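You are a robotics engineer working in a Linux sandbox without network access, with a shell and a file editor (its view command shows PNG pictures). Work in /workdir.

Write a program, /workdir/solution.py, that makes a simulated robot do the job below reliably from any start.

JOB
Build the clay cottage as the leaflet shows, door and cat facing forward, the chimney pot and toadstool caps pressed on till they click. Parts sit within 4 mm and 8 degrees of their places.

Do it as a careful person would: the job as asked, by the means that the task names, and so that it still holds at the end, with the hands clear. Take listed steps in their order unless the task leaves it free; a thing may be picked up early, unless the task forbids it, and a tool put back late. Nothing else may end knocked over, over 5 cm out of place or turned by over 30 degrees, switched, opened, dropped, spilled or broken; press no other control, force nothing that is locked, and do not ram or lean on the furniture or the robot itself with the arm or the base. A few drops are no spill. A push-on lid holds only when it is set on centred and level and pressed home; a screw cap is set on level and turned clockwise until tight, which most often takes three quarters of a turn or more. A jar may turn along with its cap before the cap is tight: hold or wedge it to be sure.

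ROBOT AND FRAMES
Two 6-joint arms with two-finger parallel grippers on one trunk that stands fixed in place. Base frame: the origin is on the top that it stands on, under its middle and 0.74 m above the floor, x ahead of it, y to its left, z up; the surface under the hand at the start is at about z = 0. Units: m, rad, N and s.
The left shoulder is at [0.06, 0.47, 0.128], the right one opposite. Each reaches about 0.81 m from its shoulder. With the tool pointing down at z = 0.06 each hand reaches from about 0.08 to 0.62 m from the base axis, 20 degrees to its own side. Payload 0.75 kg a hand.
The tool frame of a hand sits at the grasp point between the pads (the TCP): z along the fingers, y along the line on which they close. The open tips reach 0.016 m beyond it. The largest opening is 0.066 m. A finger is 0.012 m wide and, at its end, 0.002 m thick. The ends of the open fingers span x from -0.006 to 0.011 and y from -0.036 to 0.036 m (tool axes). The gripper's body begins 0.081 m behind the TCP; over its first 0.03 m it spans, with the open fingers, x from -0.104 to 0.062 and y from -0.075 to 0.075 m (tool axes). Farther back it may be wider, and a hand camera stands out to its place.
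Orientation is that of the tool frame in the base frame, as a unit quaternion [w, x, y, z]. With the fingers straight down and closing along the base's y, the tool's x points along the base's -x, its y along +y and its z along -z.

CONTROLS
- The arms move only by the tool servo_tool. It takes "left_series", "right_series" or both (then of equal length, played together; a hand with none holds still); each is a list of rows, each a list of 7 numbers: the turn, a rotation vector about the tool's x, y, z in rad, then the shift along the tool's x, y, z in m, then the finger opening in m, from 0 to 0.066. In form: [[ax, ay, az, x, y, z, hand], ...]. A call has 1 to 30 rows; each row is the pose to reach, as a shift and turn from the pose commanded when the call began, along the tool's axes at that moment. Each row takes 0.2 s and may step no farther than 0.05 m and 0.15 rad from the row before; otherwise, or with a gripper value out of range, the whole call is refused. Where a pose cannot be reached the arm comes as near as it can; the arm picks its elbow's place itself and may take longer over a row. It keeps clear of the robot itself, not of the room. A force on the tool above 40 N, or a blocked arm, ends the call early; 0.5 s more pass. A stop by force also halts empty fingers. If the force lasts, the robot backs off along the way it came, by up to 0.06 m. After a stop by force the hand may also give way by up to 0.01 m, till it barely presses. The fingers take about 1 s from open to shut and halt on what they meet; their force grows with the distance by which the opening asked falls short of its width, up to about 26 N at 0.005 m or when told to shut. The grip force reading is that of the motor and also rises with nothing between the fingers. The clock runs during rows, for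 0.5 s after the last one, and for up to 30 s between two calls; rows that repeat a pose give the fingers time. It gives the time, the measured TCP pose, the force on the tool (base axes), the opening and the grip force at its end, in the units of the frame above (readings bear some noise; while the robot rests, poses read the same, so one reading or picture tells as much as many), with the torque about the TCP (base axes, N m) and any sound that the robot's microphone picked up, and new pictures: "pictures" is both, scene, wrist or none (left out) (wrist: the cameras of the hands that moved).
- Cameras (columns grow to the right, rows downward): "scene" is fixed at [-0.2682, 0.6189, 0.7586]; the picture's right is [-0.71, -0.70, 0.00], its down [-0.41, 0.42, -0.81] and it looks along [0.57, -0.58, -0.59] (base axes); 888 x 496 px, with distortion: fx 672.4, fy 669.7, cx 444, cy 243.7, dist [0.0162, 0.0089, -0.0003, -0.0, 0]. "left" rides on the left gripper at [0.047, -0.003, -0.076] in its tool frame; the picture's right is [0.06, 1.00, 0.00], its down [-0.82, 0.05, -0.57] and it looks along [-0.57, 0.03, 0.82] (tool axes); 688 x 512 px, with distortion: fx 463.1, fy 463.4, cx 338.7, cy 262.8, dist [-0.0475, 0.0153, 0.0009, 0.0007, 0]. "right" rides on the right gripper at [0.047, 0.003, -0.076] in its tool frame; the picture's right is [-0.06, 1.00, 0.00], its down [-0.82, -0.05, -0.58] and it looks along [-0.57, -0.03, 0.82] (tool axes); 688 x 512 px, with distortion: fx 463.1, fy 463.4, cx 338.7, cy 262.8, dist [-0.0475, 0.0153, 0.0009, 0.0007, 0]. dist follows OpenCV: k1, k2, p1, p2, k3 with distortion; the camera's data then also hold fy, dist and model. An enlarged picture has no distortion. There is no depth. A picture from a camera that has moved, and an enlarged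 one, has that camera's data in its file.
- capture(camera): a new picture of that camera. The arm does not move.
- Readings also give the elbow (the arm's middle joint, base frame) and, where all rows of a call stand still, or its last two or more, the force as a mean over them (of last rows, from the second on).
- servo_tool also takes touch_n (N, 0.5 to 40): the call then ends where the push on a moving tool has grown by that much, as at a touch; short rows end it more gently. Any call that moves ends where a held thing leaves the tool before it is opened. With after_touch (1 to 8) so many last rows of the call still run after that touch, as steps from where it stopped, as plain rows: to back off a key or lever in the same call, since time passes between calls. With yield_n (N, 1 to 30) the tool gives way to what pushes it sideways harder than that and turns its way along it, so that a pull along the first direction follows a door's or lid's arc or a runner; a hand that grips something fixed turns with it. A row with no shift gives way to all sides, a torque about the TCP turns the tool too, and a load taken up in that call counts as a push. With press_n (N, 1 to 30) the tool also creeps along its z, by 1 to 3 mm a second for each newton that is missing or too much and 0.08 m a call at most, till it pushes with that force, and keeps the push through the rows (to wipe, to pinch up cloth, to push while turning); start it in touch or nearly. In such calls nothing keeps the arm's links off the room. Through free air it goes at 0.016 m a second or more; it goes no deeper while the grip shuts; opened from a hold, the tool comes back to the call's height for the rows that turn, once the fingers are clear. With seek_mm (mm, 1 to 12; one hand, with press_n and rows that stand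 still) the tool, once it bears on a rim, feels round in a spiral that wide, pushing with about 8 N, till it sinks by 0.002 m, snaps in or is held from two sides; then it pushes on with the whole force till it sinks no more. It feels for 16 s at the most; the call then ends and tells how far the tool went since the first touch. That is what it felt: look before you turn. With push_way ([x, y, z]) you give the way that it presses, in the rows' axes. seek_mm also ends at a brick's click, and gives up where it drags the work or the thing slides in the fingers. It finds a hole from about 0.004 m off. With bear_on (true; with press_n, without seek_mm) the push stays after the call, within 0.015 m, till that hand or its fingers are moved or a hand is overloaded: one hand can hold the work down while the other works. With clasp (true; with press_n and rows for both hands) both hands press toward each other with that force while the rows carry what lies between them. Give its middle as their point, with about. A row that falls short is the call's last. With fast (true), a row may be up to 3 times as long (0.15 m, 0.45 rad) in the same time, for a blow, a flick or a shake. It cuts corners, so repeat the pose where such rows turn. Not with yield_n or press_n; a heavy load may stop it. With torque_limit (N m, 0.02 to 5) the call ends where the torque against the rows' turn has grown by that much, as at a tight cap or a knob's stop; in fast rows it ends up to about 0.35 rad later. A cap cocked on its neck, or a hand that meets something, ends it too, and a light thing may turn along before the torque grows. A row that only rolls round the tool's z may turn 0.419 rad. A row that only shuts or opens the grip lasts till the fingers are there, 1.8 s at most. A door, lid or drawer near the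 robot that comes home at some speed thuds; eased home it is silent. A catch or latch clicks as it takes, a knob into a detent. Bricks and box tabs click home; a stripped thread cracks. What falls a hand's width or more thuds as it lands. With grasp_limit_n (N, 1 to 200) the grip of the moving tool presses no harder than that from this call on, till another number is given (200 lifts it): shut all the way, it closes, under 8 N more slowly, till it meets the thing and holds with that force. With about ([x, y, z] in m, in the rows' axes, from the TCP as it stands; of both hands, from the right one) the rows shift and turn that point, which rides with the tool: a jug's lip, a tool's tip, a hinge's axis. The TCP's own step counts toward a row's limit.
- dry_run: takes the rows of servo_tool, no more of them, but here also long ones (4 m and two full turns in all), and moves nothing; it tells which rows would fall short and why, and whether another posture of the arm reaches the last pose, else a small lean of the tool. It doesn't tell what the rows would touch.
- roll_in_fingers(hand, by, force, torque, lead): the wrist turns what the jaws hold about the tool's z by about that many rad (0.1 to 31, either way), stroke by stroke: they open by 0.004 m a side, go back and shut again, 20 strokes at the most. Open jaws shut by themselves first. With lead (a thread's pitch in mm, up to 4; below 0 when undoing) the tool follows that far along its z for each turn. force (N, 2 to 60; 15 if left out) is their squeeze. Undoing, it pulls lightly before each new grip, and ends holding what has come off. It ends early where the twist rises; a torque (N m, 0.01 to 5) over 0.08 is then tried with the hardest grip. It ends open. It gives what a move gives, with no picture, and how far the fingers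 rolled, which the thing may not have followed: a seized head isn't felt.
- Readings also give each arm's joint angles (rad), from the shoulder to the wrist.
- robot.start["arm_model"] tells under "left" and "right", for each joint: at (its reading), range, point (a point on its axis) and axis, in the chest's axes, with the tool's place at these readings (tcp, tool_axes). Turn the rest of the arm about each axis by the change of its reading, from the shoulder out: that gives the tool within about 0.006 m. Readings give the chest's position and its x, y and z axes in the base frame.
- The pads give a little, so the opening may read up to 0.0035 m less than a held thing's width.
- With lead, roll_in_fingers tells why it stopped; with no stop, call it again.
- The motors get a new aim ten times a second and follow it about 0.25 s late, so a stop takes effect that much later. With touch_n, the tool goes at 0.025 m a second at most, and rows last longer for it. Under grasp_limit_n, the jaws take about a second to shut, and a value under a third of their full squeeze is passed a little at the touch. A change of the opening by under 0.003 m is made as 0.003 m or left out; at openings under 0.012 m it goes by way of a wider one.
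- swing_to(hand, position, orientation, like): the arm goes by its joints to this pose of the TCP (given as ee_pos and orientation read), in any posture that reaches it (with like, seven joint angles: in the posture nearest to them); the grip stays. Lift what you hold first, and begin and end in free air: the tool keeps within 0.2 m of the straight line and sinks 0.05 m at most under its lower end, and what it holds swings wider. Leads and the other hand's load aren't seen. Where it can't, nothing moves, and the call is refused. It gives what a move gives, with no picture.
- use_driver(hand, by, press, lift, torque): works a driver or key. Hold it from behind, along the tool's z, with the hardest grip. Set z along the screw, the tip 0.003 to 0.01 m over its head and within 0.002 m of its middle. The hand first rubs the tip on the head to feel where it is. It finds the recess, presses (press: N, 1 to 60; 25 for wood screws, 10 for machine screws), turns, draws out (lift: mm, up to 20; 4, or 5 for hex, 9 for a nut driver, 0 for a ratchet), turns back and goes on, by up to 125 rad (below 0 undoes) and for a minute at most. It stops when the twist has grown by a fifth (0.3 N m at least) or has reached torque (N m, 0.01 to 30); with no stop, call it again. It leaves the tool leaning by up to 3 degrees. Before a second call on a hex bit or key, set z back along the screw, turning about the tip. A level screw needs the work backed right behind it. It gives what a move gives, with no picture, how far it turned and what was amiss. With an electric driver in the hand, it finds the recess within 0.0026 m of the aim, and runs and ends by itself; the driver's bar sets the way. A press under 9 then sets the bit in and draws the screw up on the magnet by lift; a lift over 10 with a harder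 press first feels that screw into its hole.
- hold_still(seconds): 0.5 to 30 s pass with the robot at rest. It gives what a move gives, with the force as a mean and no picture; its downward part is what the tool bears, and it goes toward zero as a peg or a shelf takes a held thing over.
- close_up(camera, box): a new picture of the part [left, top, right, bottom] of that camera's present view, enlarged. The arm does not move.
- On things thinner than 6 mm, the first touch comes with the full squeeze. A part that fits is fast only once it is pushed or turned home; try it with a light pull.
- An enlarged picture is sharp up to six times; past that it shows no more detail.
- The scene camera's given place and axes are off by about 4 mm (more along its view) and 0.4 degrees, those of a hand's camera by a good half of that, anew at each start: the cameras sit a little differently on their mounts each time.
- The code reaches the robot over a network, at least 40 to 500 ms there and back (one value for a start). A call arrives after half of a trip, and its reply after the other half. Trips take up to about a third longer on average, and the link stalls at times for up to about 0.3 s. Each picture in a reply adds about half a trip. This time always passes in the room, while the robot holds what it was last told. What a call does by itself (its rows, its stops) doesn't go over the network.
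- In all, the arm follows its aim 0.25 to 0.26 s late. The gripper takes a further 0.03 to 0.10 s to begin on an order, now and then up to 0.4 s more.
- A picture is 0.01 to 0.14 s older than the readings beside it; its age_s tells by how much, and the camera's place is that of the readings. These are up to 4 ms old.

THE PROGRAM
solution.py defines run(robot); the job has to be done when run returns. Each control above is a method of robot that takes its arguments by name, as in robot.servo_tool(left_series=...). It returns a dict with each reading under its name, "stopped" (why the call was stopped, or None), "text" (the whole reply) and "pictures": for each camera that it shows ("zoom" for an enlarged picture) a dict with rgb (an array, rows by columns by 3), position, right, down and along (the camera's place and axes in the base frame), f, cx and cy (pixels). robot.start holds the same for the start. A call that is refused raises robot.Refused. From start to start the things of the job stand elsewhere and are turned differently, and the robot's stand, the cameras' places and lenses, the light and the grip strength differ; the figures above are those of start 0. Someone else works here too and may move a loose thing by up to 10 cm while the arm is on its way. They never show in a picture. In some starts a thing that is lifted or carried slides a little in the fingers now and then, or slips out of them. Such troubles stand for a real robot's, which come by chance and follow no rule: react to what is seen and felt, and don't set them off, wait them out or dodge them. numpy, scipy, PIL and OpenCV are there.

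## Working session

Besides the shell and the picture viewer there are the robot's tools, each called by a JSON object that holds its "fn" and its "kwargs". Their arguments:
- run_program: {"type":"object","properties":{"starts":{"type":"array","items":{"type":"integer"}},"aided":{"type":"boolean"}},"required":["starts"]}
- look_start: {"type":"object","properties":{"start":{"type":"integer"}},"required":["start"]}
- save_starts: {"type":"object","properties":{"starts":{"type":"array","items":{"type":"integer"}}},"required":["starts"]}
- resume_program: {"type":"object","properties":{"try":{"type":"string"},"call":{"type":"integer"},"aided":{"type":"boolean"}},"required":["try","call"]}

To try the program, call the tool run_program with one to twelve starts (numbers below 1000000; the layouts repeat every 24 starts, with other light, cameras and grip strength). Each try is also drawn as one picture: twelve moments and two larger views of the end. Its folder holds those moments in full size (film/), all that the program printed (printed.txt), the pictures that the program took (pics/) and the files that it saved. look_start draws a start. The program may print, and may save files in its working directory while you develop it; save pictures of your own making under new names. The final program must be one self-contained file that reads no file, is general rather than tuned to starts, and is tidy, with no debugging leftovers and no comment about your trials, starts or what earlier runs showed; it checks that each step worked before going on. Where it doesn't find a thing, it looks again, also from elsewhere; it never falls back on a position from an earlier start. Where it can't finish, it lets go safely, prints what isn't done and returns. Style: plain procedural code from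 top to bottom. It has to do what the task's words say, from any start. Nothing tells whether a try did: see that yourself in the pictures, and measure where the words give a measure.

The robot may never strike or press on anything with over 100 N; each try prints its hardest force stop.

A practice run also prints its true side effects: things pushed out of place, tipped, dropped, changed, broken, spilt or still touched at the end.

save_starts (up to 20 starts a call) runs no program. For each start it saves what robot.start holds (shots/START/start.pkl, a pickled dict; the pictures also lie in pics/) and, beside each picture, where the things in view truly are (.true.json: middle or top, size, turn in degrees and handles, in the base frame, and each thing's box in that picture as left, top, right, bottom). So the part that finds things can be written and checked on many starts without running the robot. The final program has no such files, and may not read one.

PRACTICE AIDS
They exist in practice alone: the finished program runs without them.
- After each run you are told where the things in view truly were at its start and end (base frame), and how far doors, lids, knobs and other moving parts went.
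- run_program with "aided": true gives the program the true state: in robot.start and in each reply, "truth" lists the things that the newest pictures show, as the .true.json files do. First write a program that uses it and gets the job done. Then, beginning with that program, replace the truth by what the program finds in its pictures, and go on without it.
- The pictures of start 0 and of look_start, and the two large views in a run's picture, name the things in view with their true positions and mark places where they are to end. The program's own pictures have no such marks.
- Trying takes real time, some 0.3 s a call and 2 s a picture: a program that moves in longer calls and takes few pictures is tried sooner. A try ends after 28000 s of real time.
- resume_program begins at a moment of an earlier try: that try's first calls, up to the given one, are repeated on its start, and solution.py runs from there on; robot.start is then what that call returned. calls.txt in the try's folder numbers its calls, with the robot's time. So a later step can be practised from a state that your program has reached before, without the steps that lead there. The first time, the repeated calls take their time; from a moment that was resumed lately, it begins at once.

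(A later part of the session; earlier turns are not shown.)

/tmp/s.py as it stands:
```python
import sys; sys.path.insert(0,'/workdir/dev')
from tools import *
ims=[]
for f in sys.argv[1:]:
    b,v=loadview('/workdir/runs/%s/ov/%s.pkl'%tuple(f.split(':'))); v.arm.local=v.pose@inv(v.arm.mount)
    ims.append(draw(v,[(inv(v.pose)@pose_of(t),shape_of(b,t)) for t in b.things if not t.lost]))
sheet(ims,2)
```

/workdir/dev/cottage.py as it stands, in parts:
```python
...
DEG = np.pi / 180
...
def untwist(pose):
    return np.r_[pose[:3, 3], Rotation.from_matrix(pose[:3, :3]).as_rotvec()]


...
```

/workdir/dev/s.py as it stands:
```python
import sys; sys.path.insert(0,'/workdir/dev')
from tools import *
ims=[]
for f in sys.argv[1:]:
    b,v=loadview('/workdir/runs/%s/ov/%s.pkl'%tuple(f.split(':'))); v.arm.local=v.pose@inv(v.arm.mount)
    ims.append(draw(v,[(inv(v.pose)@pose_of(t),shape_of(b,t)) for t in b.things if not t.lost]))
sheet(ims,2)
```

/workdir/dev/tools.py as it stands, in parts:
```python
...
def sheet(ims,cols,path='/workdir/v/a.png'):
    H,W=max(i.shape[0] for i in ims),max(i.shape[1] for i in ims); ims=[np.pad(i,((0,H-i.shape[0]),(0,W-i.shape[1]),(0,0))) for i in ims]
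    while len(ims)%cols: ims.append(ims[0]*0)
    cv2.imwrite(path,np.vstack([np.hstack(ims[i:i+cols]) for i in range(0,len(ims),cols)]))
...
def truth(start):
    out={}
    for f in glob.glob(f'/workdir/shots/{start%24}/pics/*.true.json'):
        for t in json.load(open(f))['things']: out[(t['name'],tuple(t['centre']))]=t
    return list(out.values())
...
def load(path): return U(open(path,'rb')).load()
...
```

View /workdir/v/a.png

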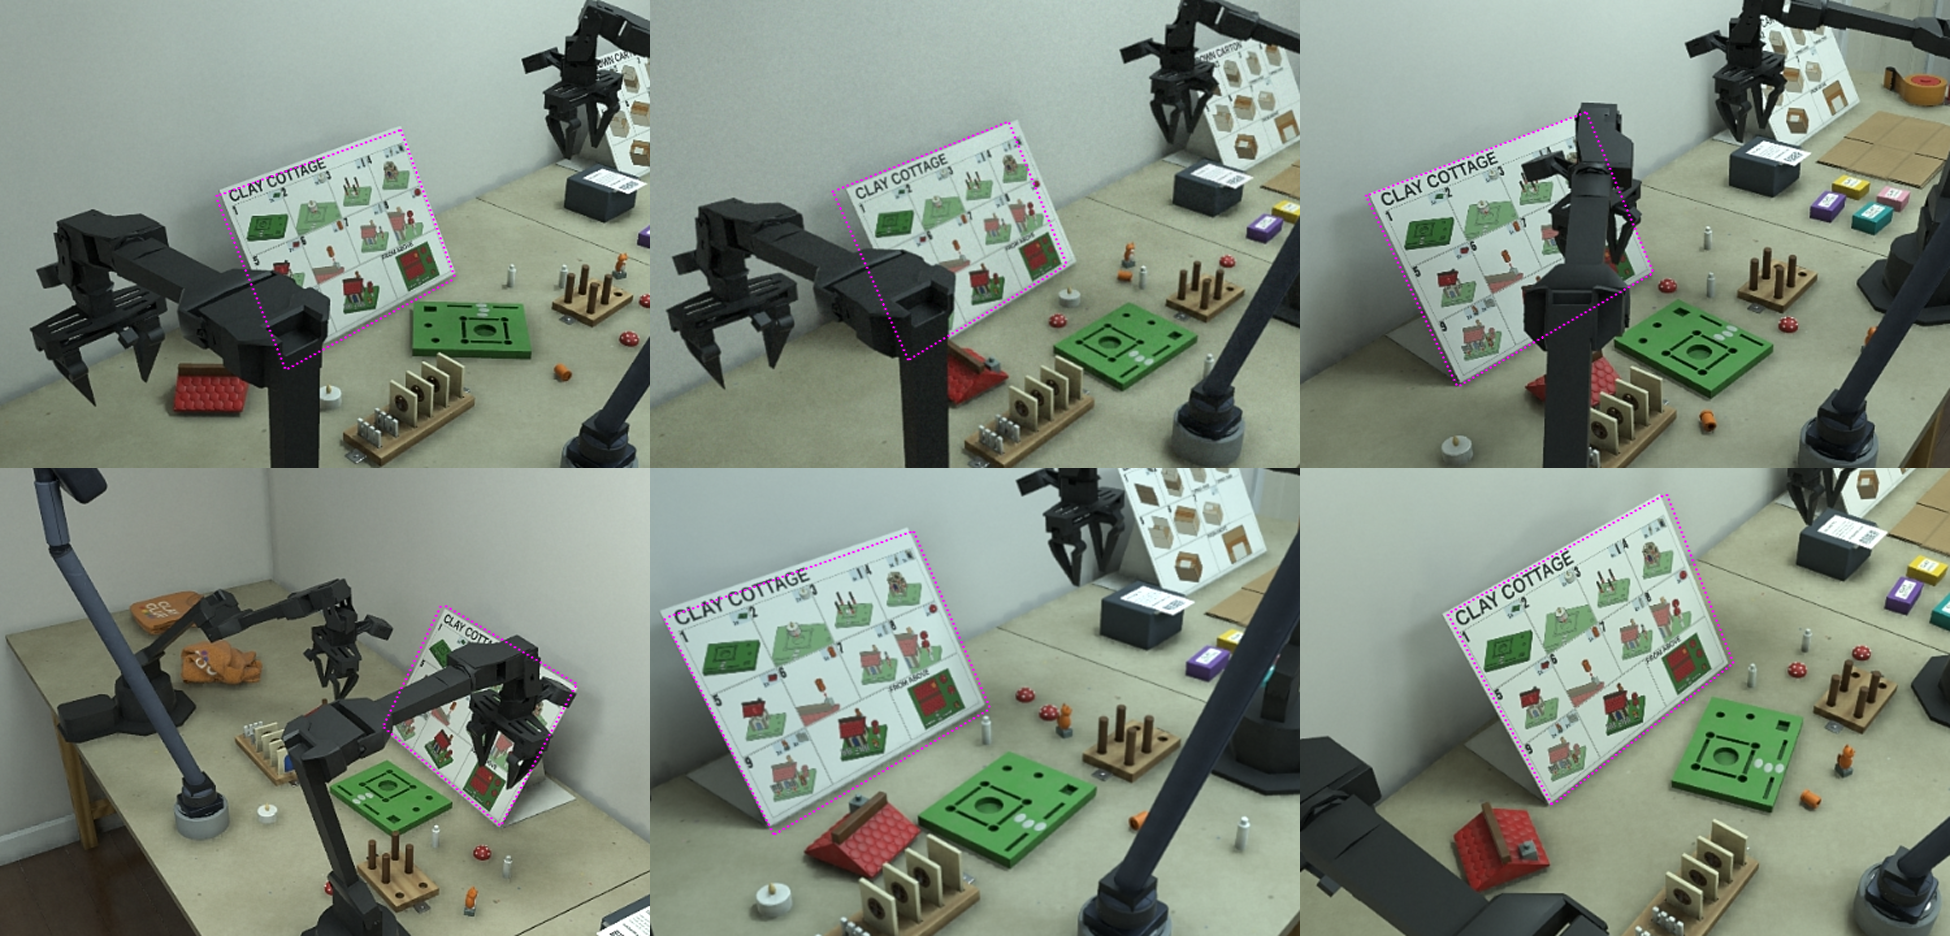

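```bash
cd /workdir; cat > /tmp/t.py <<'E'
import sys; sys.path.insert(0,'/workdir/dev')
from tools import *
import re
for run in sorted(glob.glob('/workdir/runs/023_*')):
    out=[]
    for f in sorted(glob.glob(run+'/st/*.pkl'),key=lambda f:int(os.path.basename(f)[:-4])):
        arms,things=load(f); r=[t for t in things if t.name=='roof'][0]
        if r.holder is not None and r.holder.name=='lawn':
            d=untwist(inv(r.seat.seat)@r.local); s='%s'%np.r_[d[:3]*1e3,d[3:]/DEG].round(1).tolist()
            if s not in out: out.append(s)
    print(run[-8:],*out)
E
python3 /tmp/t.py; for s in 6 12 29; do echo == $s; grep "load pot\|SIDE pot\|plan pot\|TROUBLE\|put pot" runs/023_start$s/log.txt | cut -c1-200; done
```

```text
_start12 [-2.1, 0.9, 0.7, 0.2, 0.6, 0.2] [-1.0, 0.4, -1.0, -0.2, -0.6, 0.5] [-1.0, 0.3, -1.1, -0.1, -0.7, 0.5] [-1.5, 0.2, -0.8, -0.2, -0.1, 0.3] [-0.6, 0.7, -1.6, 0.2, -0.3, 0.4]
_start13 [-1.0, 0.2, -0.4, -0.0, 0.7, -0.0] [-1.6, -0.8, -0.4, -0.2, 0.5, -0.2] [-0.9, 0.1, -1.5, 0.0, 0.3, -0.1]
_start29 [1.0, 0.8, -0.8, 0.1, 0.1, 0.2] [0.3, 1.1, -1.0, 0.1, 0.3, -0.4] [0.4, 1.2, -1.2, 0.3, 0.1, -0.3] [0.4, 0.8, -1.4, -0.2, -0.1, -0.3] [3.5, -2.4, -0.9, 0.1, -0.3, 1.8] [-0.2, 0.2, -0.6, 0.2, -0.8, 0.2] [0.1, -0.1, -1.2, -0.2, -0.1, 0.0] [-1.3, -0.1, -1.3, -0.0, 0.4, 0.3] [-1.2, 1.0, -1.3, -0.3, -0.4, 0.3] [-1.0, 0.9, -1.5, -0.4, -0.5, 0.3]
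3_start3 [0.5, -0.1, 0.4, -0.1, -0.2, 0.1] [-0.8, -1.0, -1.3, -0.1, 0.3, -0.0] [0.4, -0.0, -1.6, 0.5, 0.4, 0.3]
_start31 [-0.2, 0.1, 0.5, 0.1, 1.1, 0.0] [-0.4, -0.3, -0.9, -0.4, -0.8, 0.4] [0.2, -0.1, -1.5, 0.4, -0.4, 0.0]
3_start6 [-0.8, -0.6, -0.0, 0.1, 0.6, -0.0] [-1.2, -0.6, -0.3, 0.2, 1.0, 0.1] [-0.6, -0.6, -0.6, 0.2, 0.5, -0.0] [-0.9, -0.3, -1.6, 0.1, -0.3, -0.1] [-1.0, -0.0, -2.0, 0.4, -0.4, -0.1]
3_start8 [0.8, -0.1, 0.2, 0.3, -0.5, -0.0] [-0.8, -0.4, -0.8, 0.0, -0.5, 0.2] [-0.5, -0.4, -0.7, -0.0, -0.1, -0.1] [0.3, -0.0, -1.4, 0.3, -0.5, -0.3]
3_start9
== 6
 TROUBLE #271 the door may have slid in the fingers
 plan pot left cost 8.4 grip 55.0 to roof [36.  30.  40.4] cpu 1.4
    load pot True w17.3 | 0.50 [ 0.9 -0.1 -1.3] [-0.3  0.3  0. ] | 0.60 [-0.2  0.1 -5.3] [-0.3 -5.7 -0. ]
  put pot #536 t=1103
    load pot False w17.3 | 0.46 [ 0.9 -0.1 -1.3] [-0.2  0.3  0. ] | 0.58 [-0.2  0.1 -5.4] [-0.3 -5.9 -0. ]
 TROUBLE #547 the pot may have slid in the fingers
    SIDE pot True [0. 0. 0.] [0. 0. 0.] [0.81, 0.91, 0.91, 0.9, 0.89]
 plan pot left cost 3.4 grip 55.0 to roof [36.  30.  40.4] cpu 0.1
  put pot #556 t=1150
    load pot True w17.3 | 0.49 [ 1.   0.  -1.3] [-0.2  0.3 -0. ] | 0.56 [-0.1  0.1 -5.4] [-0.2 -5.9 -0. ]
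    load pot False w17.3 | 0.46 [ 1.  -0.  -1.3] [-0.1  0.3  0. ] | 0.56 [-0.1  0.1 -5.4] [-0.3 -5.9 -0. ]
 TROUBLE #564 the pot may have slid in the fingers
    SIDE pot True [0. 0. 0.] [0. 0. 0.] [0.8, 0.94, 0.9, 0.86, 0.9]
 plan pot left cost 3.5 grip 55.0 to roof [36.  30.  40.4] cpu 0.1
  put pot #574 t=1196
    load pot True w17.3 | 0.48 [ 1.   0.  -1.4] [-0.1  0.3 -0. ] | 0.55 [-0.1  0.1 -5.4] [-0.2 -5.9 -0. ]
    load pot True w17.3 | 0.45 [ 1.   0.  -1.3] [-0.1  0.3  0. ] | 0.53 [-0.1  0.1 -5.4] [-0.2 -5.9 -0. ]
== 12
 TROUBLE #42 the light may have slid in the fingers
 plan pot right cost 4.5 grip 45.0 to roof [36.  30.  40.4] cpu 2.3
    load pot True w17.3 | 0.53 [ 0.7  0.1 -0.7] [0.2 0.3 0. ] | 0.62 [ 0.1 -0.1 -4.7] [ 0.2 -4.  -0. ]
  put pot #397 t=654
    load pot True w17.3 | 0.53 [ 0.6  0.  -0.9] [0.2 0.4 0. ] | 0.62 [-0.2 -0.1 -5.2] [ 0.2 -3.9  0. ]
    load pot False w17.3 | 0.53 [ 0.6  0.  -0.9] [ 0.1  0.4 -0. ] | 0.65 [-0.2 -0.1 -5.2] [ 0.2 -3.9  0. ]
 TROUBLE #403 the pot may have slid in the fingers
    SIDE pot True [-0.  0. -0.] [0. 0. 0.] [0.89, 1.06, 1.06, 1.05, 0.83]
 plan pot right cost 1.7 grip 45.0 to roof [36.  30.  40.4] cpu 0.4
  put pot #409 t=678
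    load pot True w17.3 | 0.53 [ 0.6  0.  -0.8] [0.1 0.5 0. ] | 0.63 [-0.2 -0.1 -5.1] [ 0.2 -3.9 -0. ]
    load pot False w17.3 | 0.55 [ 0.6  0.  -0.9] [ 0.1  0.4 -0. ] | 0.65 [-0.2 -0.1 -5.1] [ 0.2 -4.  -0. ]
 TROUBLE #414 the pot may have slid in the fingers
    SIDE pot True [0.7 0.1 0.8] [0.2 2.2 0. ] [0.87, 1.05, 1.05, 0.83, 0.7]
 plan pot right cost 1.7 grip 43.0 to roof [36.  30.  40.4] cpu 0.3
  put pot #420 t=699
    load pot False w17.3 | 0.45 [-0.  -0.  -0.1] [-0.  0.  0.] | 0.63 [-0.8 -0.2 -5.9] [ 0.1 -6.1  0. ]
 TROUBLE #422 the pot may have slid in the fingers
    SIDE pot True [-0.  0.  0.] [ 0.  0. -0.] [1.07, 1.1, 1.09, 1.11, 0.85]
 plan pot right cost 1.7 grip 43.0 to roof [36.  30.  40.4] cpu 0.3
  put pot #427 t=713
    load pot False w17.3 | 0.45 [-0.1 -0.  -0.1] [-0.  0.  0.] | 0.63 [-0.8 -0.2 -5.9] [ 0.1 -6.2 -0. ]
    load pot False w17.3 | 0.45 [-0.1 -0.  -0.1] [-0. -0. -0.] | 0.64 [-0.8 -0.2 -5.9] [ 0.1 -6.2  0. ]
 TROUBLE #494 the stem is not where it was
== 29
 TROUBLE #307 the wall may have slid in the fingers
 TROUBLE #315 the wall may have slid in the fingers
 TROUBLE #323 the wall may have slid in the fingers
 plan pot right cost 13.2 grip 90.0 to roof [36.  30.  40.4] cpu 6.7
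    load pot True w17.3 | 0.39 [-0.   0.1 -0.2] [-0.1  0.   0. ] | 0.35 [-0.3  0.1 -0.4] [-0.1  0.7  0. ]
  put pot #488 t=759
    load pot True w17.3 | 0.41 [ 0.   0.1 -0.3] [-0.1  0.   0. ] | 0.41 [-0.4  0.2 -0.4] [-0.1  1.1  0. ]
 TROUBLE #494 the lawn is not where it was
 plan pot right cost 3.3 grip 90.0 to roof [36.  30.  40.4] cpu 0.3
  put pot #497 t=776
    load pot True w17.3 | 0.42 [-0.   0.1 -0.3] [-0.1 -0.   0. ] | 0.43 [-0.1  0.1 -0.4] [-0.1 -0.3  0. ]
    load pot True w17.3 | 0.45 [-0.   0.1 -0.3] [-0. -0.  0.] | 0.40 [-0.6  0.1 -0.6] [-0.1  1.2  0. ]
    SIDE pot True [0. 0. 0.] [0. 0. 0.] [0.81, 0.85, 0.88, 0.85, 0.85]
 plan pot right cost 3.3 grip 90.0 to roof [36.  30.  40.4] cpu 0.3
  put pot #523 t=836
    load pot True w17.3 | 0.43 [ 0.   0.1 -0.3] [-0.1 -0.   0. ] | 0.43 [ 0.1  0.1 -0.3] [-0.1 -0.7  0. ]
    load pot True w17.3 | 0.40 [ 0.   0.  -0.2] [-0.  -0.1  0. ] | 0.36 [-0.8  0.  -0.5] [-0.1  2.1 -0. ]
    SIDE pot True [0. 0. 0.] [0. 0. 0.] [0.84, 0.86, 0.82, 0.84, 0.84]
 plan pot right cost 3.2 grip 90.0 to roof [36.  30.  40.4] cpu 0.2
  put pot #547 t=892
    load pot True w17.3 | 0.43 [ 0.   0.1 -0.3] [-0.1  0.1  0. ] | 0.38 [-0.8  0.  -0.5] [-0.  2. -0.]
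    load pot True w17.3 | 0.41 [ 0.1  0.  -0.2] [-0.1  0.   0. ] | 0.39 [-0.6  0.1 -0.5] [-0.1  1.5  0. ]
    SIDE pot True [0. 0. 0.] [0. 0. 0.] [0.82, 0.84, 0.82, 0.84, 0.82]
 plan pot right cost 4.7 grip 90.0 to None [108.5  -11.26  10.  ] cpu 5.5
  put pot #571 t=948
    load pot True w17.3 | 0.41 [ 0.1  0.  -0.2] [-0. -0.  0.] | 0.41 [ 0.1  0.  -0.2] [-0.1  0.1  0. ]
    load pot True w17.3 | 0.38 [ 0.1  0.  -0.2] [-0.1 -0.1  0. ] | 0.39 [ 0.3 -0.  -0.1] [-0.1 -0.6  0. ]
 TROUBLE #585 the pot is not where it was
 plan pot left cost 16.2 grip 110.0 to None [173.   0.  10.] cpu 10.4
    load pot True w17.3 | 0.38 [-0.8  0.1 -0.4] [-0.1  0.2 -0. ] | 0.45 [-1.7  0.1 -0.3] [-0.1  2.1  0. ]
  put pot #608 t=1018
    load pot False w17.3 | 0.35 [-0.9  0.  -0.3] [-0.1  0.2 -0. ] | 0.46 [-1.9  0.1 -0.2] [-0.1  2.2  0. ]
 TROUBLE #610 the pot may have slid in the fingers
    SIDE pot True [-0.  0.  0.] [ 0. -0.  0.] [0.75, 0.75, 0.79, 0.68, 0.87]
 plan pot left cost 1.6 grip 110.0 to None [128.   0.  10.] cpu 6.1
  put pot #616 t=1031
    load pot False w17.3 | 0.31 [-0.8  0.  -0.3] [-0.   0.2 -0. ] | 0.47 [-1.9  0.1 -0.2] [-0.1  2.2  0. ]
 TROUBLE #618 the pot may have slid in the fingers
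    SIDE pot True [-0.  0.  0.] [ 0. -0.  0.] [0.76, 0.61, 0.78, 0.63, 0.72]
 plan pot left cost 1.6 grip 110.0 to None [128.   0.  10.] cpu 6.0
  put pot #624 t=1050
    load pot False w17.3 | 0.29 [-0.8  0.  -0.3] [-0.1  0.2 -0. ] | 0.47 [-1.9  0.1 -0.2] [-0.   2.2  0. ]
 TROUBLE #626 the pot may have slid in the fingers
    SIDE pot True [-0.  0.  0.] [ 0. -0.  0.] [0.75, 0.75, 0.77, 0.73, 0.61]
 plan pot left cost 1.6 grip 110.0 to None [128.   0.  10.] cpu 5.8
  put pot #632 t=1068
    load pot False w17.3 | 0.29 [-0.8  0.  -0.3] [-0.   0.2 -0. ] | 0.46 [-1.9  0.1 -0.2] [-0.1  2.2  0. ]
    load pot False w17.3 | 0.31 [-0.8  0.  -0.4] [-0.   0.2 -0. ] | 0.44 [-1.9  0.1 -0.2] [-0.   2.4  0. ]
 plan pot right cost 12.1 grip 90.0 to roof [36.  30.  40.4] cpu 6.2
    load pot True w17.0 | 0.59 [-0.1 -0.  -0.2] [-0.  -0.5 -0. ] | 0.66 [ 0.1 -0.  -0.2] [-0.1 -2.4 -0. ]
  put pot #661 t=1120
    load pot False w17.0 | 0.52 [-0.1 -0.  -0.2] [-0.  -0.6  0. ] | 0.67 [ 0.1 -0.  -0.3] [-0.2 -2.6 -0. ]
 TROUBLE #668 the pot may have slid in the fingers
    SIDE pot True [0. 0. 0.] [0. 0. 0.] [0.97, 1.03, 1.05, 1.05, 1.04]
 plan pot right cost 3.8 grip 91.0 to roof [36.  30.  40.4] cpu 0.2
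  put pot #674 t=1144
    load pot False w17.0 | 0.51 [-0.2 -0.  -0.3] [-0.  -0.6 -0. ] | 0.67 [ 0.  -0.  -0.4] [-0.1 -2.7 -0. ]
 TROUBLE #677 the pot may have slid in the fingers
    SIDE pot True [0. 0. 0.] [0. 0. 0.] [0.97, 1.03, 1.02, 1.02, 1.03]
 plan pot right cost 3.8 grip 91.0 to roof [36.  30.  40.4] cpu 0.2
  put pot #683 t=1162
    load pot False w17.0 | 0.50 [-0.2 -0.  -0.3] [-0.  -0.6 -0. ] | 0.67 [-0.1 -0.1 -0.5] [-0.1 -2.8 -0. ]
 TROUBLE #686 the pot may have slid in the fingers
    SIDE pot True [0. 0. 0.] [0. 0. 0.] [0.95, 1.03, 1.03, 1.03, 1.03]
 plan pot right cost 3.8 grip 91.0 to roof [36.  30.  40.4] cpu 0.2
  put pot #692 t=1180
    load pot False w17.0 | 0.47 [-0.2 -0.1 -0.4] [-0.  -0.6  0. ] | 0.65 [-0.1 -0.1 -0.5] [-0.1 -2.8  0. ]
    load pot False w17.0 | 0.49 [-0.3 -0.1 -0.4] [ 0.  -0.6  0. ] | 0.69 [-0.1 -0.1 -0.5] [-0.1 -2.8  0. ]
 plan pot right cost 3.4 grip 45.0 to roof [36.  30.  40.4] cpu 7.0
    load pot False w17.3 | 0.36 [-0.3  0.   0.2] [ 0.1 -0.3  0. ] | 0.51 [-0.1 -0.1 -4.9] [ 0.3 -9.7  0. ]
 TROUBLE #739 the pot may have slid in the fingers
    SIDE pot True [-0.  0. -0.] [0. 0. 0.] [0.84, 0.85, 0.82, 0.86, 0.85]
 plan pot right cost 1.8 grip 45.0 to roof [36.  30.  40.4] cpu 0.4
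  put pot #745 t=1265
    load pot False w17.3 | 0.39 [-0.3 -0.   0.2] [ 0.1 -0.4 -0. ] | 0.53 [-0.2 -0.1 -5. ] [ 0.3 -9.5  0. ]
 TROUBLE #747 the pot may have slid in the fingers
    SIDE pot True [-0.  0. -0.] [0. 0. 0.] [0.84, 0.83, 0.83, 0.84, 0.85]
 plan pot right cost 1.8 grip 45.0 to roof [36.  30.  40.4] cpu 0.4
  put pot #752 t=1278
    load pot False w17.3 | 0.38 [-0.3 -0.   0.3] [ 0.  -0.4 -0. ] | 0.53 [-0.3 -0.1 -5. ] [ 0.3 -9.5  0. ]
 TROUBLE #754 the pot may have slid in the fingers
    SIDE pot True [-0.  0. -0.] [0. 0. 0.] [0.84, 0.85, 0.82, 0.84, 0.84]
 plan pot right cost 1.8 grip 45.0 to roof [36.  30.  40.4] cpu 0.4
  put pot #759 t=1291
    load pot False w17.3 | 0.37 [-0.3 -0.   0.3] [ 0.1 -0.4 -0. ] | 0.52 [-0.3 -0.1 -5. ] [ 0.3 -9.5  0. ]
    load pot False w17.3 | 0.36 [-0.4 -0.   0.3] [ 0.  -0.5 -0. ] | 0.54 [-0.3 -0.  -5. ] [ 0.3 -9.5  0. ]
```

```bash
cd /workdir; awk '/put pot #497/,/put pot #547/' runs/023_start29/log.txt | cut -c1-190
```

```text
  put pot #497 t=776
   snap #499 right
    load pot True w17.3 | 0.42 [-0.   0.1 -0.3] [-0.1 -0.   0. ] | 0.43 [-0.1  0.1 -0.4] [-0.1 -0.3  0. ]
    obs lawn s0.28 n138 sh0.05 st1.5 [-1.5  1.4 -0.7] [ 0.1 -0.   0.9] 
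    part roof s0.45 n152 sh0.18 st0.8 [-0.6  0.5 -0.2] [ 0.3  0.3 -0.5]
      glide #500 free by [ 2.5 -1.5 -6. ] miss [-0.2  1.  -0.3] F [-1.1, 0.3, 2.4] 
      glide #501 free by [  0.2  -1.  -22.9] miss [-0.3  1.4 -0.5] F [-0.6, 1.3, 2.2] 
   snap #502 right
    load pot True w17.3 | 0.45 [-0.   0.1 -0.3] [-0. -0.  0.] | 0.40 [-0.6  0.1 -0.6] [-0.1  1.2  0. ]
    obs lawn s0.37 n153 sh0.05 st0.9 [-0.2  0.2  0.6] [ 0.2 -0.1 -0.2] 
    part roof s0.56 n144 sh0.16 st0.4 [-0.1 -0.1  0. ] [-0.2 -0.1 -0.1]
      glide #503 free by [ 0.6 -1.2 -4.3] miss [-0.6  1.1 -1. ] F [-1.3, 1.2, 1.5] 
      glide #504 free by [ 0.6 -1.1 -2.5] miss [-0.4  0.8 -0.2] F [-0.3, 1.5, 2.6] 
      glide #505 free by [ 0.4 -0.8  9.2] miss [-0.3  0.2 -1. ] F [-2.6, 3.2, -3.7] 
      glide #506 free by [ 0.3 -0.2 -4.5] miss [-0.3  0.3  0.7] F [-1.2, 0.5, 2.6] 
      glide #507 free by [ 0.3 -0.3 -4.2] miss [ 0.3 -0.1  0.6] F [0.4, 0.7, 1.3] 
      glide #508 TOUCH by [-0.3  0.1 -6.1] miss [0.1 0.6 3. ] F [1.6, -4.9, 11.7] 
      glide #509 TOUCH by [-0.2 -1.2 11.5] miss [ 0.3 -1.  -0.9] F [-1.3, 3.5, -3.3] 
      glide #510 free by [-0.3  1.  -4.6] miss [ 0.3 -0.5  0.4] F [0.4, -2.8, 2.6] 
      glide #511 free by [-0.3  0.5 -3.9] miss [ 0.1  0.  -0.3] F [1.2, -3.9, 1.3] 
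      glide #512 TOUCH by [-0.1 -0.  -5.2] miss [-0.3  1.2  3. ] F [0.3, -4.3, 9.5] 
      glide #513 TOUCH by [ 0.4 -0.6  2.5] miss [-0.4  0.5 -0.1] F [-0.1, 0.8, -4.4] 
   SEEK [-0.27 -0.31 -2.31] []
   lower False
      glide #516 TOUCH by [ 0.  0. 15.] miss [-0.1 -0.5 -1.5] F [0.3, 0.5, -4.3] 
      glide #517 TOUCH by [-2.   1.5 26.9] miss [ 0.3 -0.5 -1.1] F [0.7, -0.4, -4.2] 
BRING ['pot'] #517
  examine #517
   snap #521 right
   snap #522 left
    SIDE pot True [0. 0. 0.] [0. 0. 0.] [0.81, 0.85, 0.88, 0.85, 0.85]
 plan pot right cost 3.3 grip 90.0 to roof [36.  30.  40.4] cpu 0.3
  put pot #523 t=836
   snap #526 right
    load pot True w17.3 | 0.43 [ 0.   0.1 -0.3] [-0.1 -0.   0. ] | 0.43 [ 0.1  0.1 -0.3] [-0.1 -0.7  0. ]
    obs lawn s0.53 n165 sh0.05 st3.1 [ 3.  -0.  -1.3] [-0.1 -0.4  3. ] 
    part roof s0.63 n210 sh0.24 st0.7 [ 0.1  0.1 -0.3] [ 0.3 -0.2  0.1]
      glide #527 free by [ 0.1 -1.8 -6. ] miss [-0.   0.5 -0.9] F [-2.2, 4.7, -2.7] 
      glide #528 free by [  0.   -0.5 -22.8] miss [-0.4  0.1  0.1] F [-0.2, 1.7, 2.5] 
   snap #529 right
    load pot True w17.3 | 0.40 [ 0.   0.  -0.2] [-0.  -0.1  0. ] | 0.36 [-0.8  0.  -0.5] [-0.1  2.1 -0. ]
    obs lawn s0.42 n213 sh0.06 st1.0 [-0.2 -0.2  1.6] [0.1 0.6 0.3] 
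    part roof s0.59 n224 sh0.24 st0.2 [ 0.  -0.1  0.1] [-0.1  0.   0. ]
      glide #530 free by [-0.3  0.2 -4.1] miss [-0.5  0.5 -1. ] F [-0.2, 1.7, 2.0] 
      glide #531 free by [ 0.5 -0.5 -2.5] miss [-0.5  0.3  0.2] F [-0.7, 1.4, 2.0] 
      glide #532 TOUCH by [ 0.5 -0.3 -5.7] miss [-0.1  0.5  2.9] F [-0.5, -0.4, 8.9] 
      glide #533 TOUCH by [ 0.2 -1.1 11.6] miss [-0.2  0.9 -1.1] F [-0.3, 2.6, -4.5] 
      glide #534 free by [ 0.2 -0.9 -4.4] miss [ 0. -0.  0.] F [-0.8, 0.7, 2.1] 
      glide #535 free by [-0.   0.  -3.5] miss [-0.2  0.2 -0.3] F [2.1, -3.7, 2.1] 
      glide #536 TOUCH by [ 0.2 -0.2 -5.2] miss [-0.4  1.   2.9] F [0.4, -3.0, 8.0] 
      glide #537 TOUCH by [ 0.3 -0.4  2.6] miss [-0.3  0.5  0.2] F [-0.4, 0.9, -3.9] 
   SEEK [ 0.5   1.97 -2.87] []
   lower False
      glide #540 TOUCH by [ 0.  0. 15.] miss [-0.4  0.9 -1.4] F [0.1, -0.4, -3.9] 
      glide #541 TOUCH by [ 0.6 -3.2 26.9] miss [-0.1  0.6 -1.7] F [0.0, -1.5, -4.5] 
BRING ['pot'] #541
  examine #541
   snap #545 right
   snap #546 left
    SIDE pot True [0. 0. 0.] [0. 0. 0.] [0.84, 0.86, 0.82, 0.84, 0.84]
 plan pot right cost 3.2 grip 90.0 to roof [36.  30.  40.4] cpu 0.2
  put pot #547 t=892
```

```bash
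cd /workdir; ls runs/023_start29/ov | sort -n | awk -F. '$1>480 && $1<560' | tr '\n' ' '
```

```text
488.pkl 494.pkl 497.pkl 499.pkl 502.pkl 521.pkl 522.pkl 526.pkl 529.pkl 545.pkl 546.pkl 550.pkl 553.pkl 
```

```bash
cd /workdir; python3 dev/s.py 023_start29:502 023_start29:529 023_start29:521 023_start29:522
```

```text
(no output)
```

View /workdir/v/a.png

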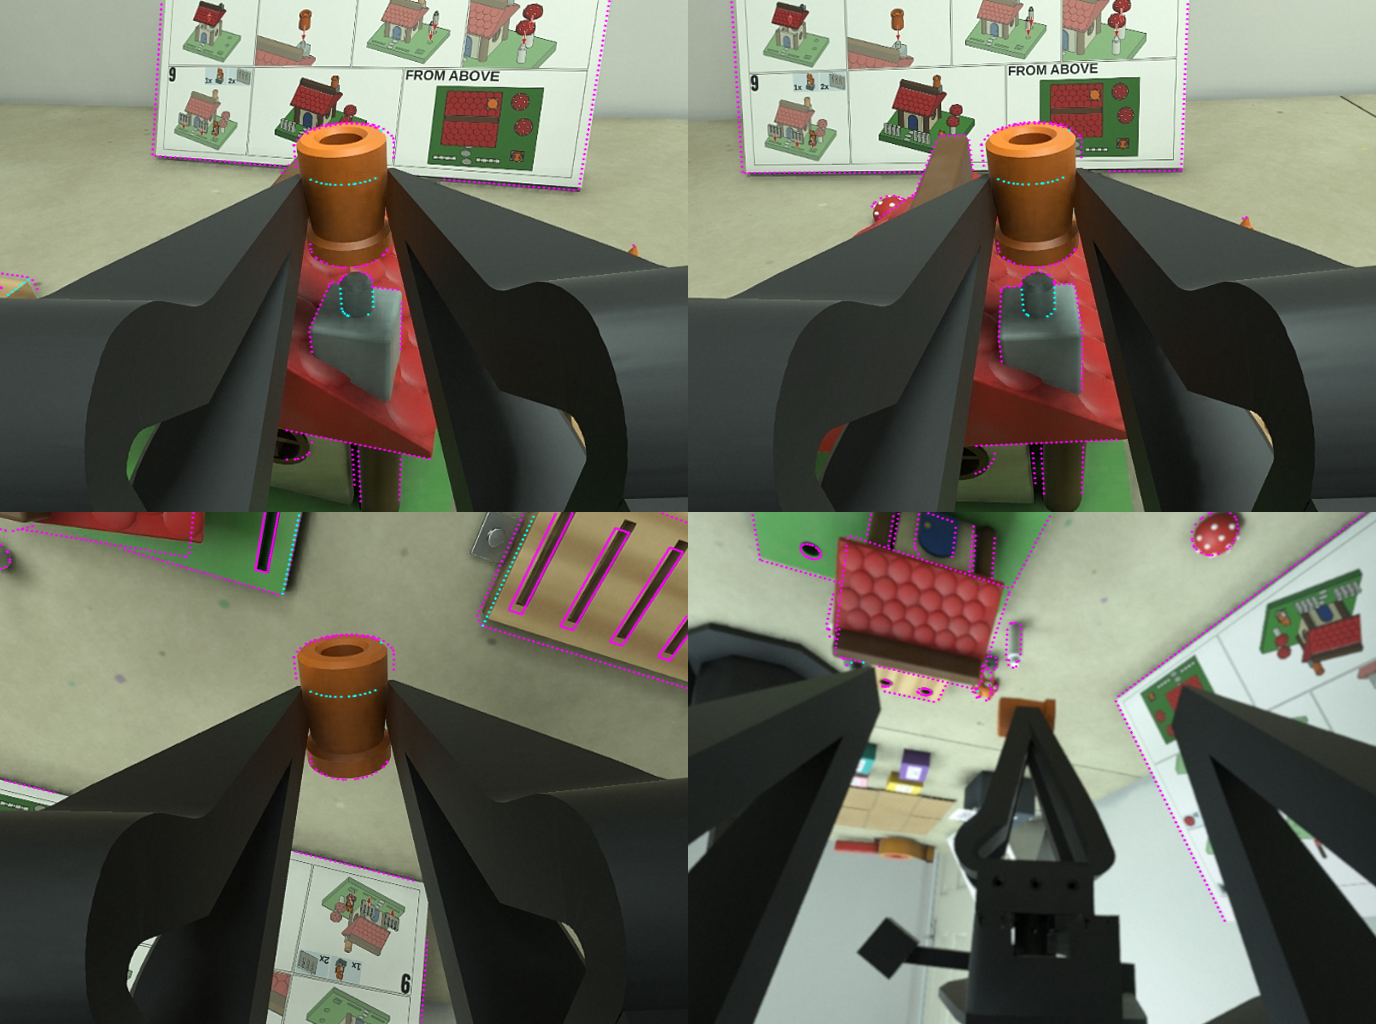

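```bash
cd /workdir; grep -B4 "WAY pot" runs/02[23]*/log.txt runs/01[89]*/log.txt runs/02[01]*/log.txt | grep "WAY\|snap" | sed 's/runs.//; s/.log.txt//' | cut -c1-150; ls runs/023_start29/pics | grep -i zoom
```

```text
022_start0-   snap #382 right
022_start0:    WAY pot [ 2.1  0.2 -0.1] [-1.4 -4.5 -0. ] [0.43, 0.33]
022_start1-   snap #470 right
022_start1:    WAY pot [ 1.3 -0.1 25.7] [-179.8    0.1    7. ] [0.33, 0.39]
022_start2-   snap #387 right
022_start2:    WAY pot [ 2.   0.1 26.3] [-179.6   -0.     8.2] [0.3, 0.4]
022_start4-   snap #478 right
022_start4:    WAY pot [ 1.2  1.5 -0.4] [ 0.3 -0.1 -0. ] [0.33, 0.26]
022_start5-   snap #481 right
022_start5:    WAY pot [ 1.9 -0.2 -0.4] [-3.4  2.  -0.1] [0.3, 0.22]
022_start7-   snap #444 right
022_start7:    WAY pot [2.1 0.2 0.6] [-0.2 -5.2  0.1] [0.39, 0.32]
023_start12-   snap #382 right
023_start12:    WAY pot [ 1.4  0.1 -0.7] [ 2.1 -4.9 -0.1] [0.4, 0.31]
023_start13-   snap #473 right
023_start13:    WAY pot [ 1.5 -1.1  0.3] [1.6 2.7 0. ] [0.3, 0.25]
023_start29-   snap #475 right
023_start29:    WAY pot [ 1.3 -0.  26.3] [179.8  -0.    0.6] [0.25, 0.26]
023_start29-   snap #590 right
023_start29-   snap #592 right
023_start29:    WAY pot [ 1.3  0.1 -0.1] [1.1 2.8 0. ] [0.41, 0.24]
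023_start3-   snap #386 right
023_start3:    WAY pot [1.5 0.1 0. ] [-0.6  1.9 -0. ] [0.37, 0.28]
023_start31-   snap #384 right
023_start31:    WAY pot [2.1 0.  0.3] [-1.1 -4.7  0. ] [0.42, 0.32]
023_start6-   snap #521 right
023_start6:    WAY pot [ 1.9 -0.3  1.1] [-2.4 -4.7  0.1] [0.43, 0.34]
023_start8-   snap #409 right
023_start8:    WAY pot [ 1.9 -0.1  0.8] [ 0.2 -4.3 -0. ] [0.44, 0.32]
1016_zoom.json
1016_zoom.png
524_zoom.json
524_zoom.png
648_zoom.json
648_zoom.png
```

```bash
cd /workdir; cat > /tmp/t.py <<'E'
import sys; sys.path.insert(0,'/workdir/dev')
from tools import *
ims=[]
for run in sorted(glob.glob('/workdir/runs/02[23]*')):
    for f in sorted(glob.glob(run+'/pics/*zoom.png'),key=lambda f:int(os.path.basename(f).split('_')[0])):
        im=cv2.imread(f); h,w=im.shape[:2]; c=im[h//2-5:h//2+5,w//2-5:w//2+5].mean((0,1))
        crop=im[h//2-130:h//2+130,w//2-150:w//2+150].copy()
        cv2.putText(crop,run[-11:]+':'+os.path.basename(f)[:-9],(3,14),0,.5,(255,0,0),1); ims.append(crop)
print(len(ims),im.shape); sheet(ims,6)
E
python3 /tmp/t.py
```

```text
24 (510, 688, 3)
```

View /workdir/v/a.png

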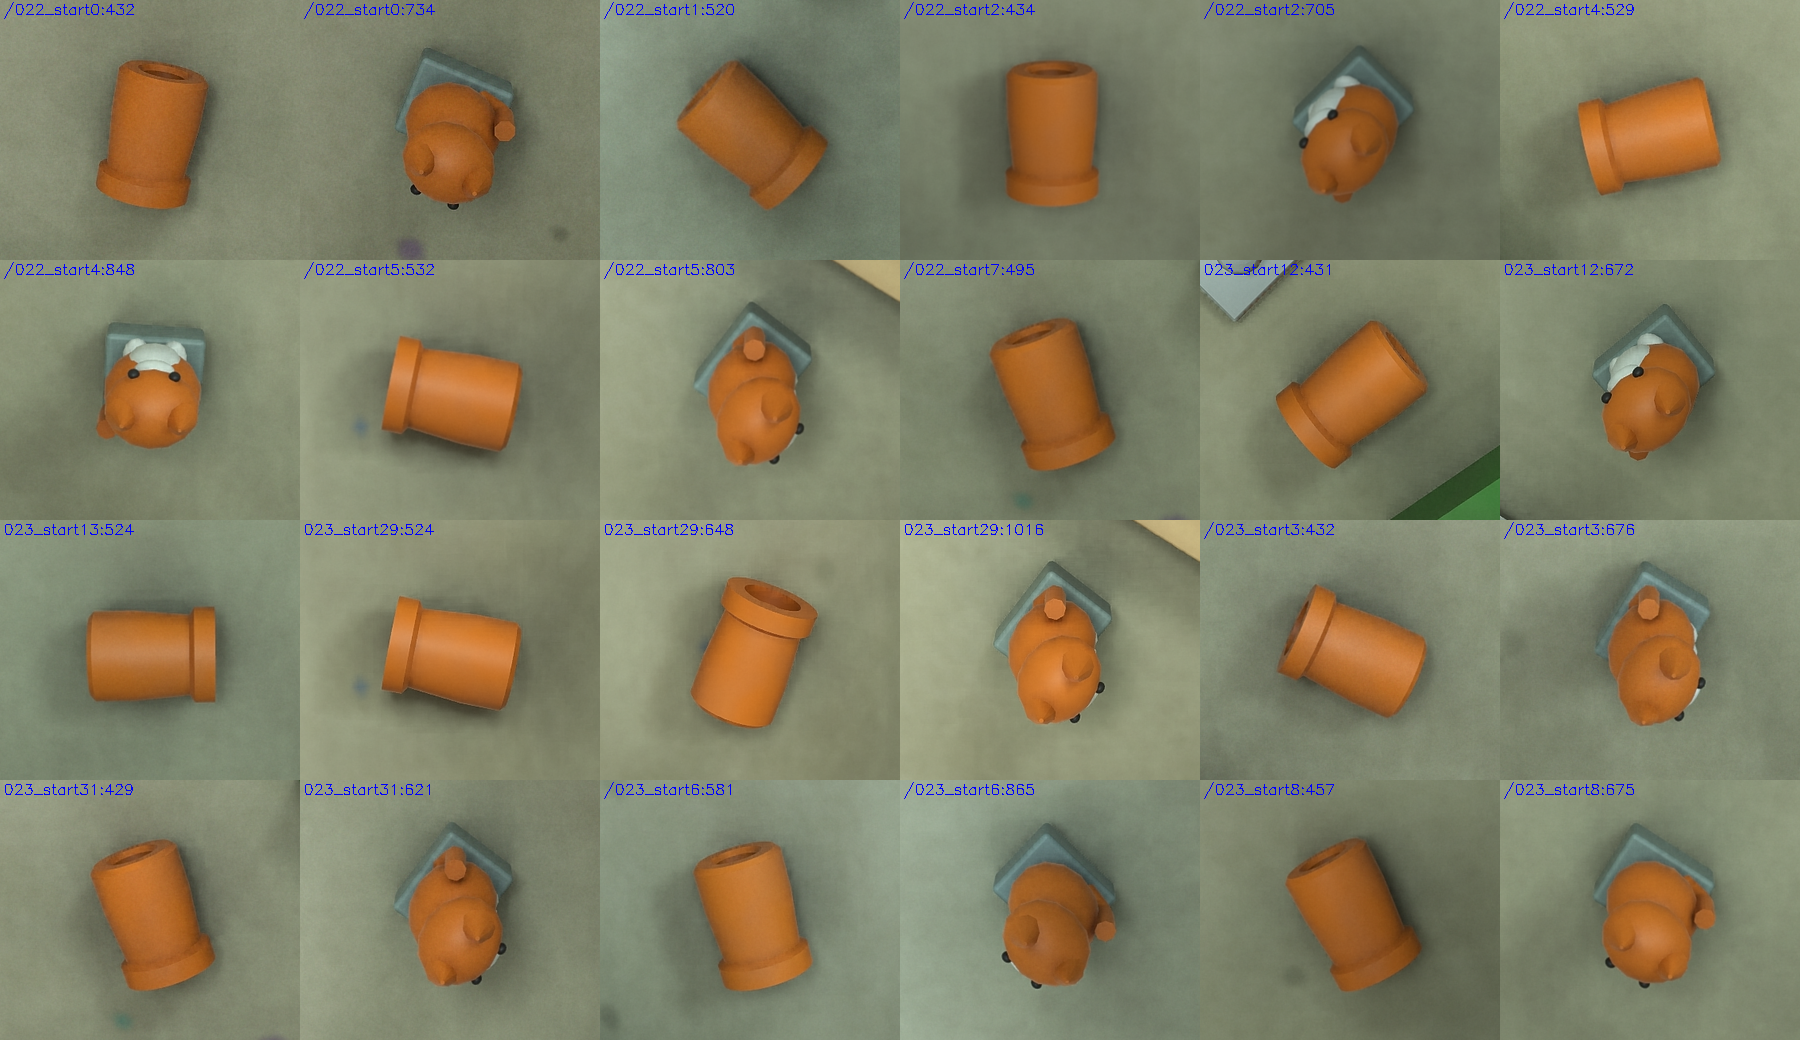

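```bash
cd /workdir; grep -h "WAY cat\|WAY roof" runs/02[23]*/log.txt | cut -c1-150; python3 - <<'E'
import sys; sys.path.insert(0,'/workdir/dev')
from tools import *
print([t for t in truth(13) if 'pot' in t['name']][:1])
for f in ('023_start13/pics/524','023_start29/pics/524','022_start5/pics/532','022_start4/pics/529'):
    im=cv2.imread('/workdir/runs/'+f+'_zoom.png').astype(np.float32); j=json.load(open('/workdir/runs/'+f+'_zoom.json'))
    im=cv2.resize(im,None,fx=4,fy=4,interpolation=cv2.INTER_CUBIC)
    r=(im[...,2]-im[...,0])/(im.sum(2)+1); m=(r>0.22).astype(np.uint8)
    n,lab,st,c=cv2.connectedComponentsWithStats(m); m=lab==1+st[1:,4].argmax()
    p=np.argwhere(m)[:,::-1]/4.; p=p-p.mean(0); u,s,vt=np.linalg.svd(p[::20],full_matrices=False); q=p@vt.T
    L=np.ptp(q[:,0]); k=26/L; z=(q[:,0]-q[:,0].min())*k
    print(f,'%.2f px/mm'%(1/k),[ (zz,round(np.ptp(q[abs(z-zz)<.1,1])*k/2,2)) for zz in (.3,.6,1,2,3,4,4.5,5,6,8,10,13,16,18,20,21,21.5,22,23,24,25,25.4,25.7)])
E
```

```text
    WAY roof [ 0.9 -0.2 -0.4] [ 0.2 -0.  -0.4] [0.64, 0.53]
    WAY cat [0.4 0.1 1.4] [-0.2 -0.2 -0.2] [0.32, 0.16, 0.25, 0.2]
    WAY roof [-0.7  1.   1.5] [ 0.2  0.4 -0.1] [0.58, 0.53]
    WAY roof [ 1.  -0.5 -1.5] [ 0.7  0.2 -0.3] [0.61, 0.52]
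    WAY cat [-0.2  0.2  1.1] [ 0.2 -0.1  1.7] [0.27, 0.17, 0.23, 0.08]
    WAY roof [ 1.1  1.  -2.4] [-0.2 -0.1 -0.1] [0.62, 0.56]
    WAY cat [-0.6  0.5  0.9] [ 0.1 -0.3 -0.3] [0.27, 0.1, 0.24, 0.1]
    WAY roof [-0.8  0.   0.4] [-0.5 -0.2  0. ] [0.62, 0.55]
    WAY cat [ 0.  -0.1  1.3] [-0.   0.2  0.1] [0.29, 0.16, 0.25, 0.15]
    WAY roof [-0.3 -1.   0.8] [1.  0.4 0.1] [0.59, 0.52]
    WAY roof [-1.2 -0.2 -0.2] [-0.3  0.3 -0. ] [0.63, 0.56]
    WAY cat [-0.1 -0.3  0.9] [ 0.1 -0.3 -1.5] [0.3, 0.15, 0.27, 0.09]
    WAY roof [ 2.7  0.1 -0.8] [ 0.4  0.2 -0.1] [0.63, 0.55]
    WAY roof [-0.9 -0.1  0.4] [-0.5 -0.2 -0. ] [0.61, 0.54]
    WAY cat [0.  0.1 1.2] [-0.1  0.2 -0. ] [0.32, 0.16, 0.27, 0.15]
    WAY roof [-0.2  0.2 -0.8] [ 0.3 -0.3 -0.3] [0.64, 0.55]
    WAY cat [-0.  -0.3  1. ] [0.  0.1 0. ] [0.29, 0.17, 0.23, 0.15]
    WAY roof [-0.3 -1.1  1.3] [1.1 0.3 0. ] [0.59, 0.53]
    WAY cat [0.3 0.2 0.8] [0.1 0.  0.8] [0.3, 0.17, 0.23, 0.16]
    WAY roof [ 1.5 -0.2  1. ] [0.6 0.3 0.1] [0.59, 0.53]
    WAY cat [0.2 0.  1.6] [ 0.  -0.1 -0.8] [0.31, 0.14, 0.22, 0.16]
    WAY roof [ 0.6 -0.3 -1.4] [ 0.5  0.2 -0. ] [0.65, 0.56]
    WAY cat [0.  0.5 1.4] [ 0.   0.5 -0.9] [0.32, 0.14, 0.22, 0.17]
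[]
023_start13/pics/524 4.99 px/mm [(0.3, np.float64(9.04)), (0.6, np.float64(9.4)), (1, np.float64(9.4)), (2, np.float64(9.42)), (3, np.float64(9.42)), (4, np.float64(9.45)), (4.5, np.float64(9.14)), (5, np.float64(8.39)), (6, np.float64(7.99)), (8, np.float64(8.14)), (10, np.float64(8.34)), (13, np.float64(8.62)), (16, np.float64(8.92)), (18, np.float64(8.92)), (20, np.float64(8.9)), (21, np.float64(8.9)), (21.5, np.float64(8.89)), (22, np.float64(8.9)), (23, np.float64(8.87)), (24, np.float64(8.87)), (25, np.float64(8.12)), (25.4, np.float64(7.49)), (25.7, np.float64(6.26))]
023_start29/pics/524 5.00 px/mm [(0.3, np.float64(8.85)), (0.6, np.float64(9.43)), (1, np.float64(9.46)), (2, np.float64(9.46)), (3, np.float64(9.45)), (4, np.float64(9.47)), (4.5, np.float64(9.33)), (5, np.float64(8.72)), (6, np.float64(7.99)), (8, np.float64(8.2)), (10, np.float64(8.37)), (13, np.float64(8.62)), (16, np.float64(8.88)), (18, np.float64(8.91)), (20, np.float64(8.88)), (21, np.float64(8.91)), (21.5, np.float64(8.88)), (22, np.float64(8.89)), (23, np.float64(8.88)), (24, np.float64(8.88)), (25, np.float64(8.26)), (25.4, np.float64(7.78)), (25.7, np.float64(6.66))]
022_start5/pics/532 5.01 px/mm [(0.3, np.float64(8.91)), (0.6, np.float64(9.42)), (1, np.float64(9.45)), (2, np.float64(9.46)), (3, np.float64(9.49)), (4, np.float64(9.47)), (4.5, np.float64(9.32)), (5, np.float64(8.71)), (6, np.float64(8.03)), (8, np.float64(8.25)), (10, np.float64(8.42)), (13, np.float64(8.66)), (16, np.float64(8.93)), (18, np.float64(8.95)), (20, np.float64(8.94)), (21, np.float64(8.92)), (21.5, np.float64(8.9)), (22, np.float64(8.9)), (23, np.float64(8.9)), (24, np.float64(8.88)), (25, np.float64(8.2)), (25.4, np.float64(7.67)), (25.7, np.float64(6.67))]
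022_start4/pics/529 5.08 px/mm [(0.3, np.float64(7.81)), (0.6, np.float64(8.27)), (1, np.float64(8.65)), (2, np.float64(8.86)), (3, np.float64(8.85)), (4, np.float64(8.85)), (4.5, np.float64(8.84)), (5, np.float64(8.86)), (6, np.float64(8.83)), (8, np.float64(8.85)), (10, np.float64(8.76)), (13, np.float64(8.49)), (16, np.float64(8.22)), (18, np.float64(8.02)), (20, np.float64(8.14)), (21, np.float64(9.28)), (21.5, np.float64(9.29)), (22, np.float64(9.31)), (23, np.float64(9.3)), (24, np.float64(9.28)), (25, np.float64(9.16)), (25.4, np.float64(8.32)), (25.7, np.float64(6.85))]
```

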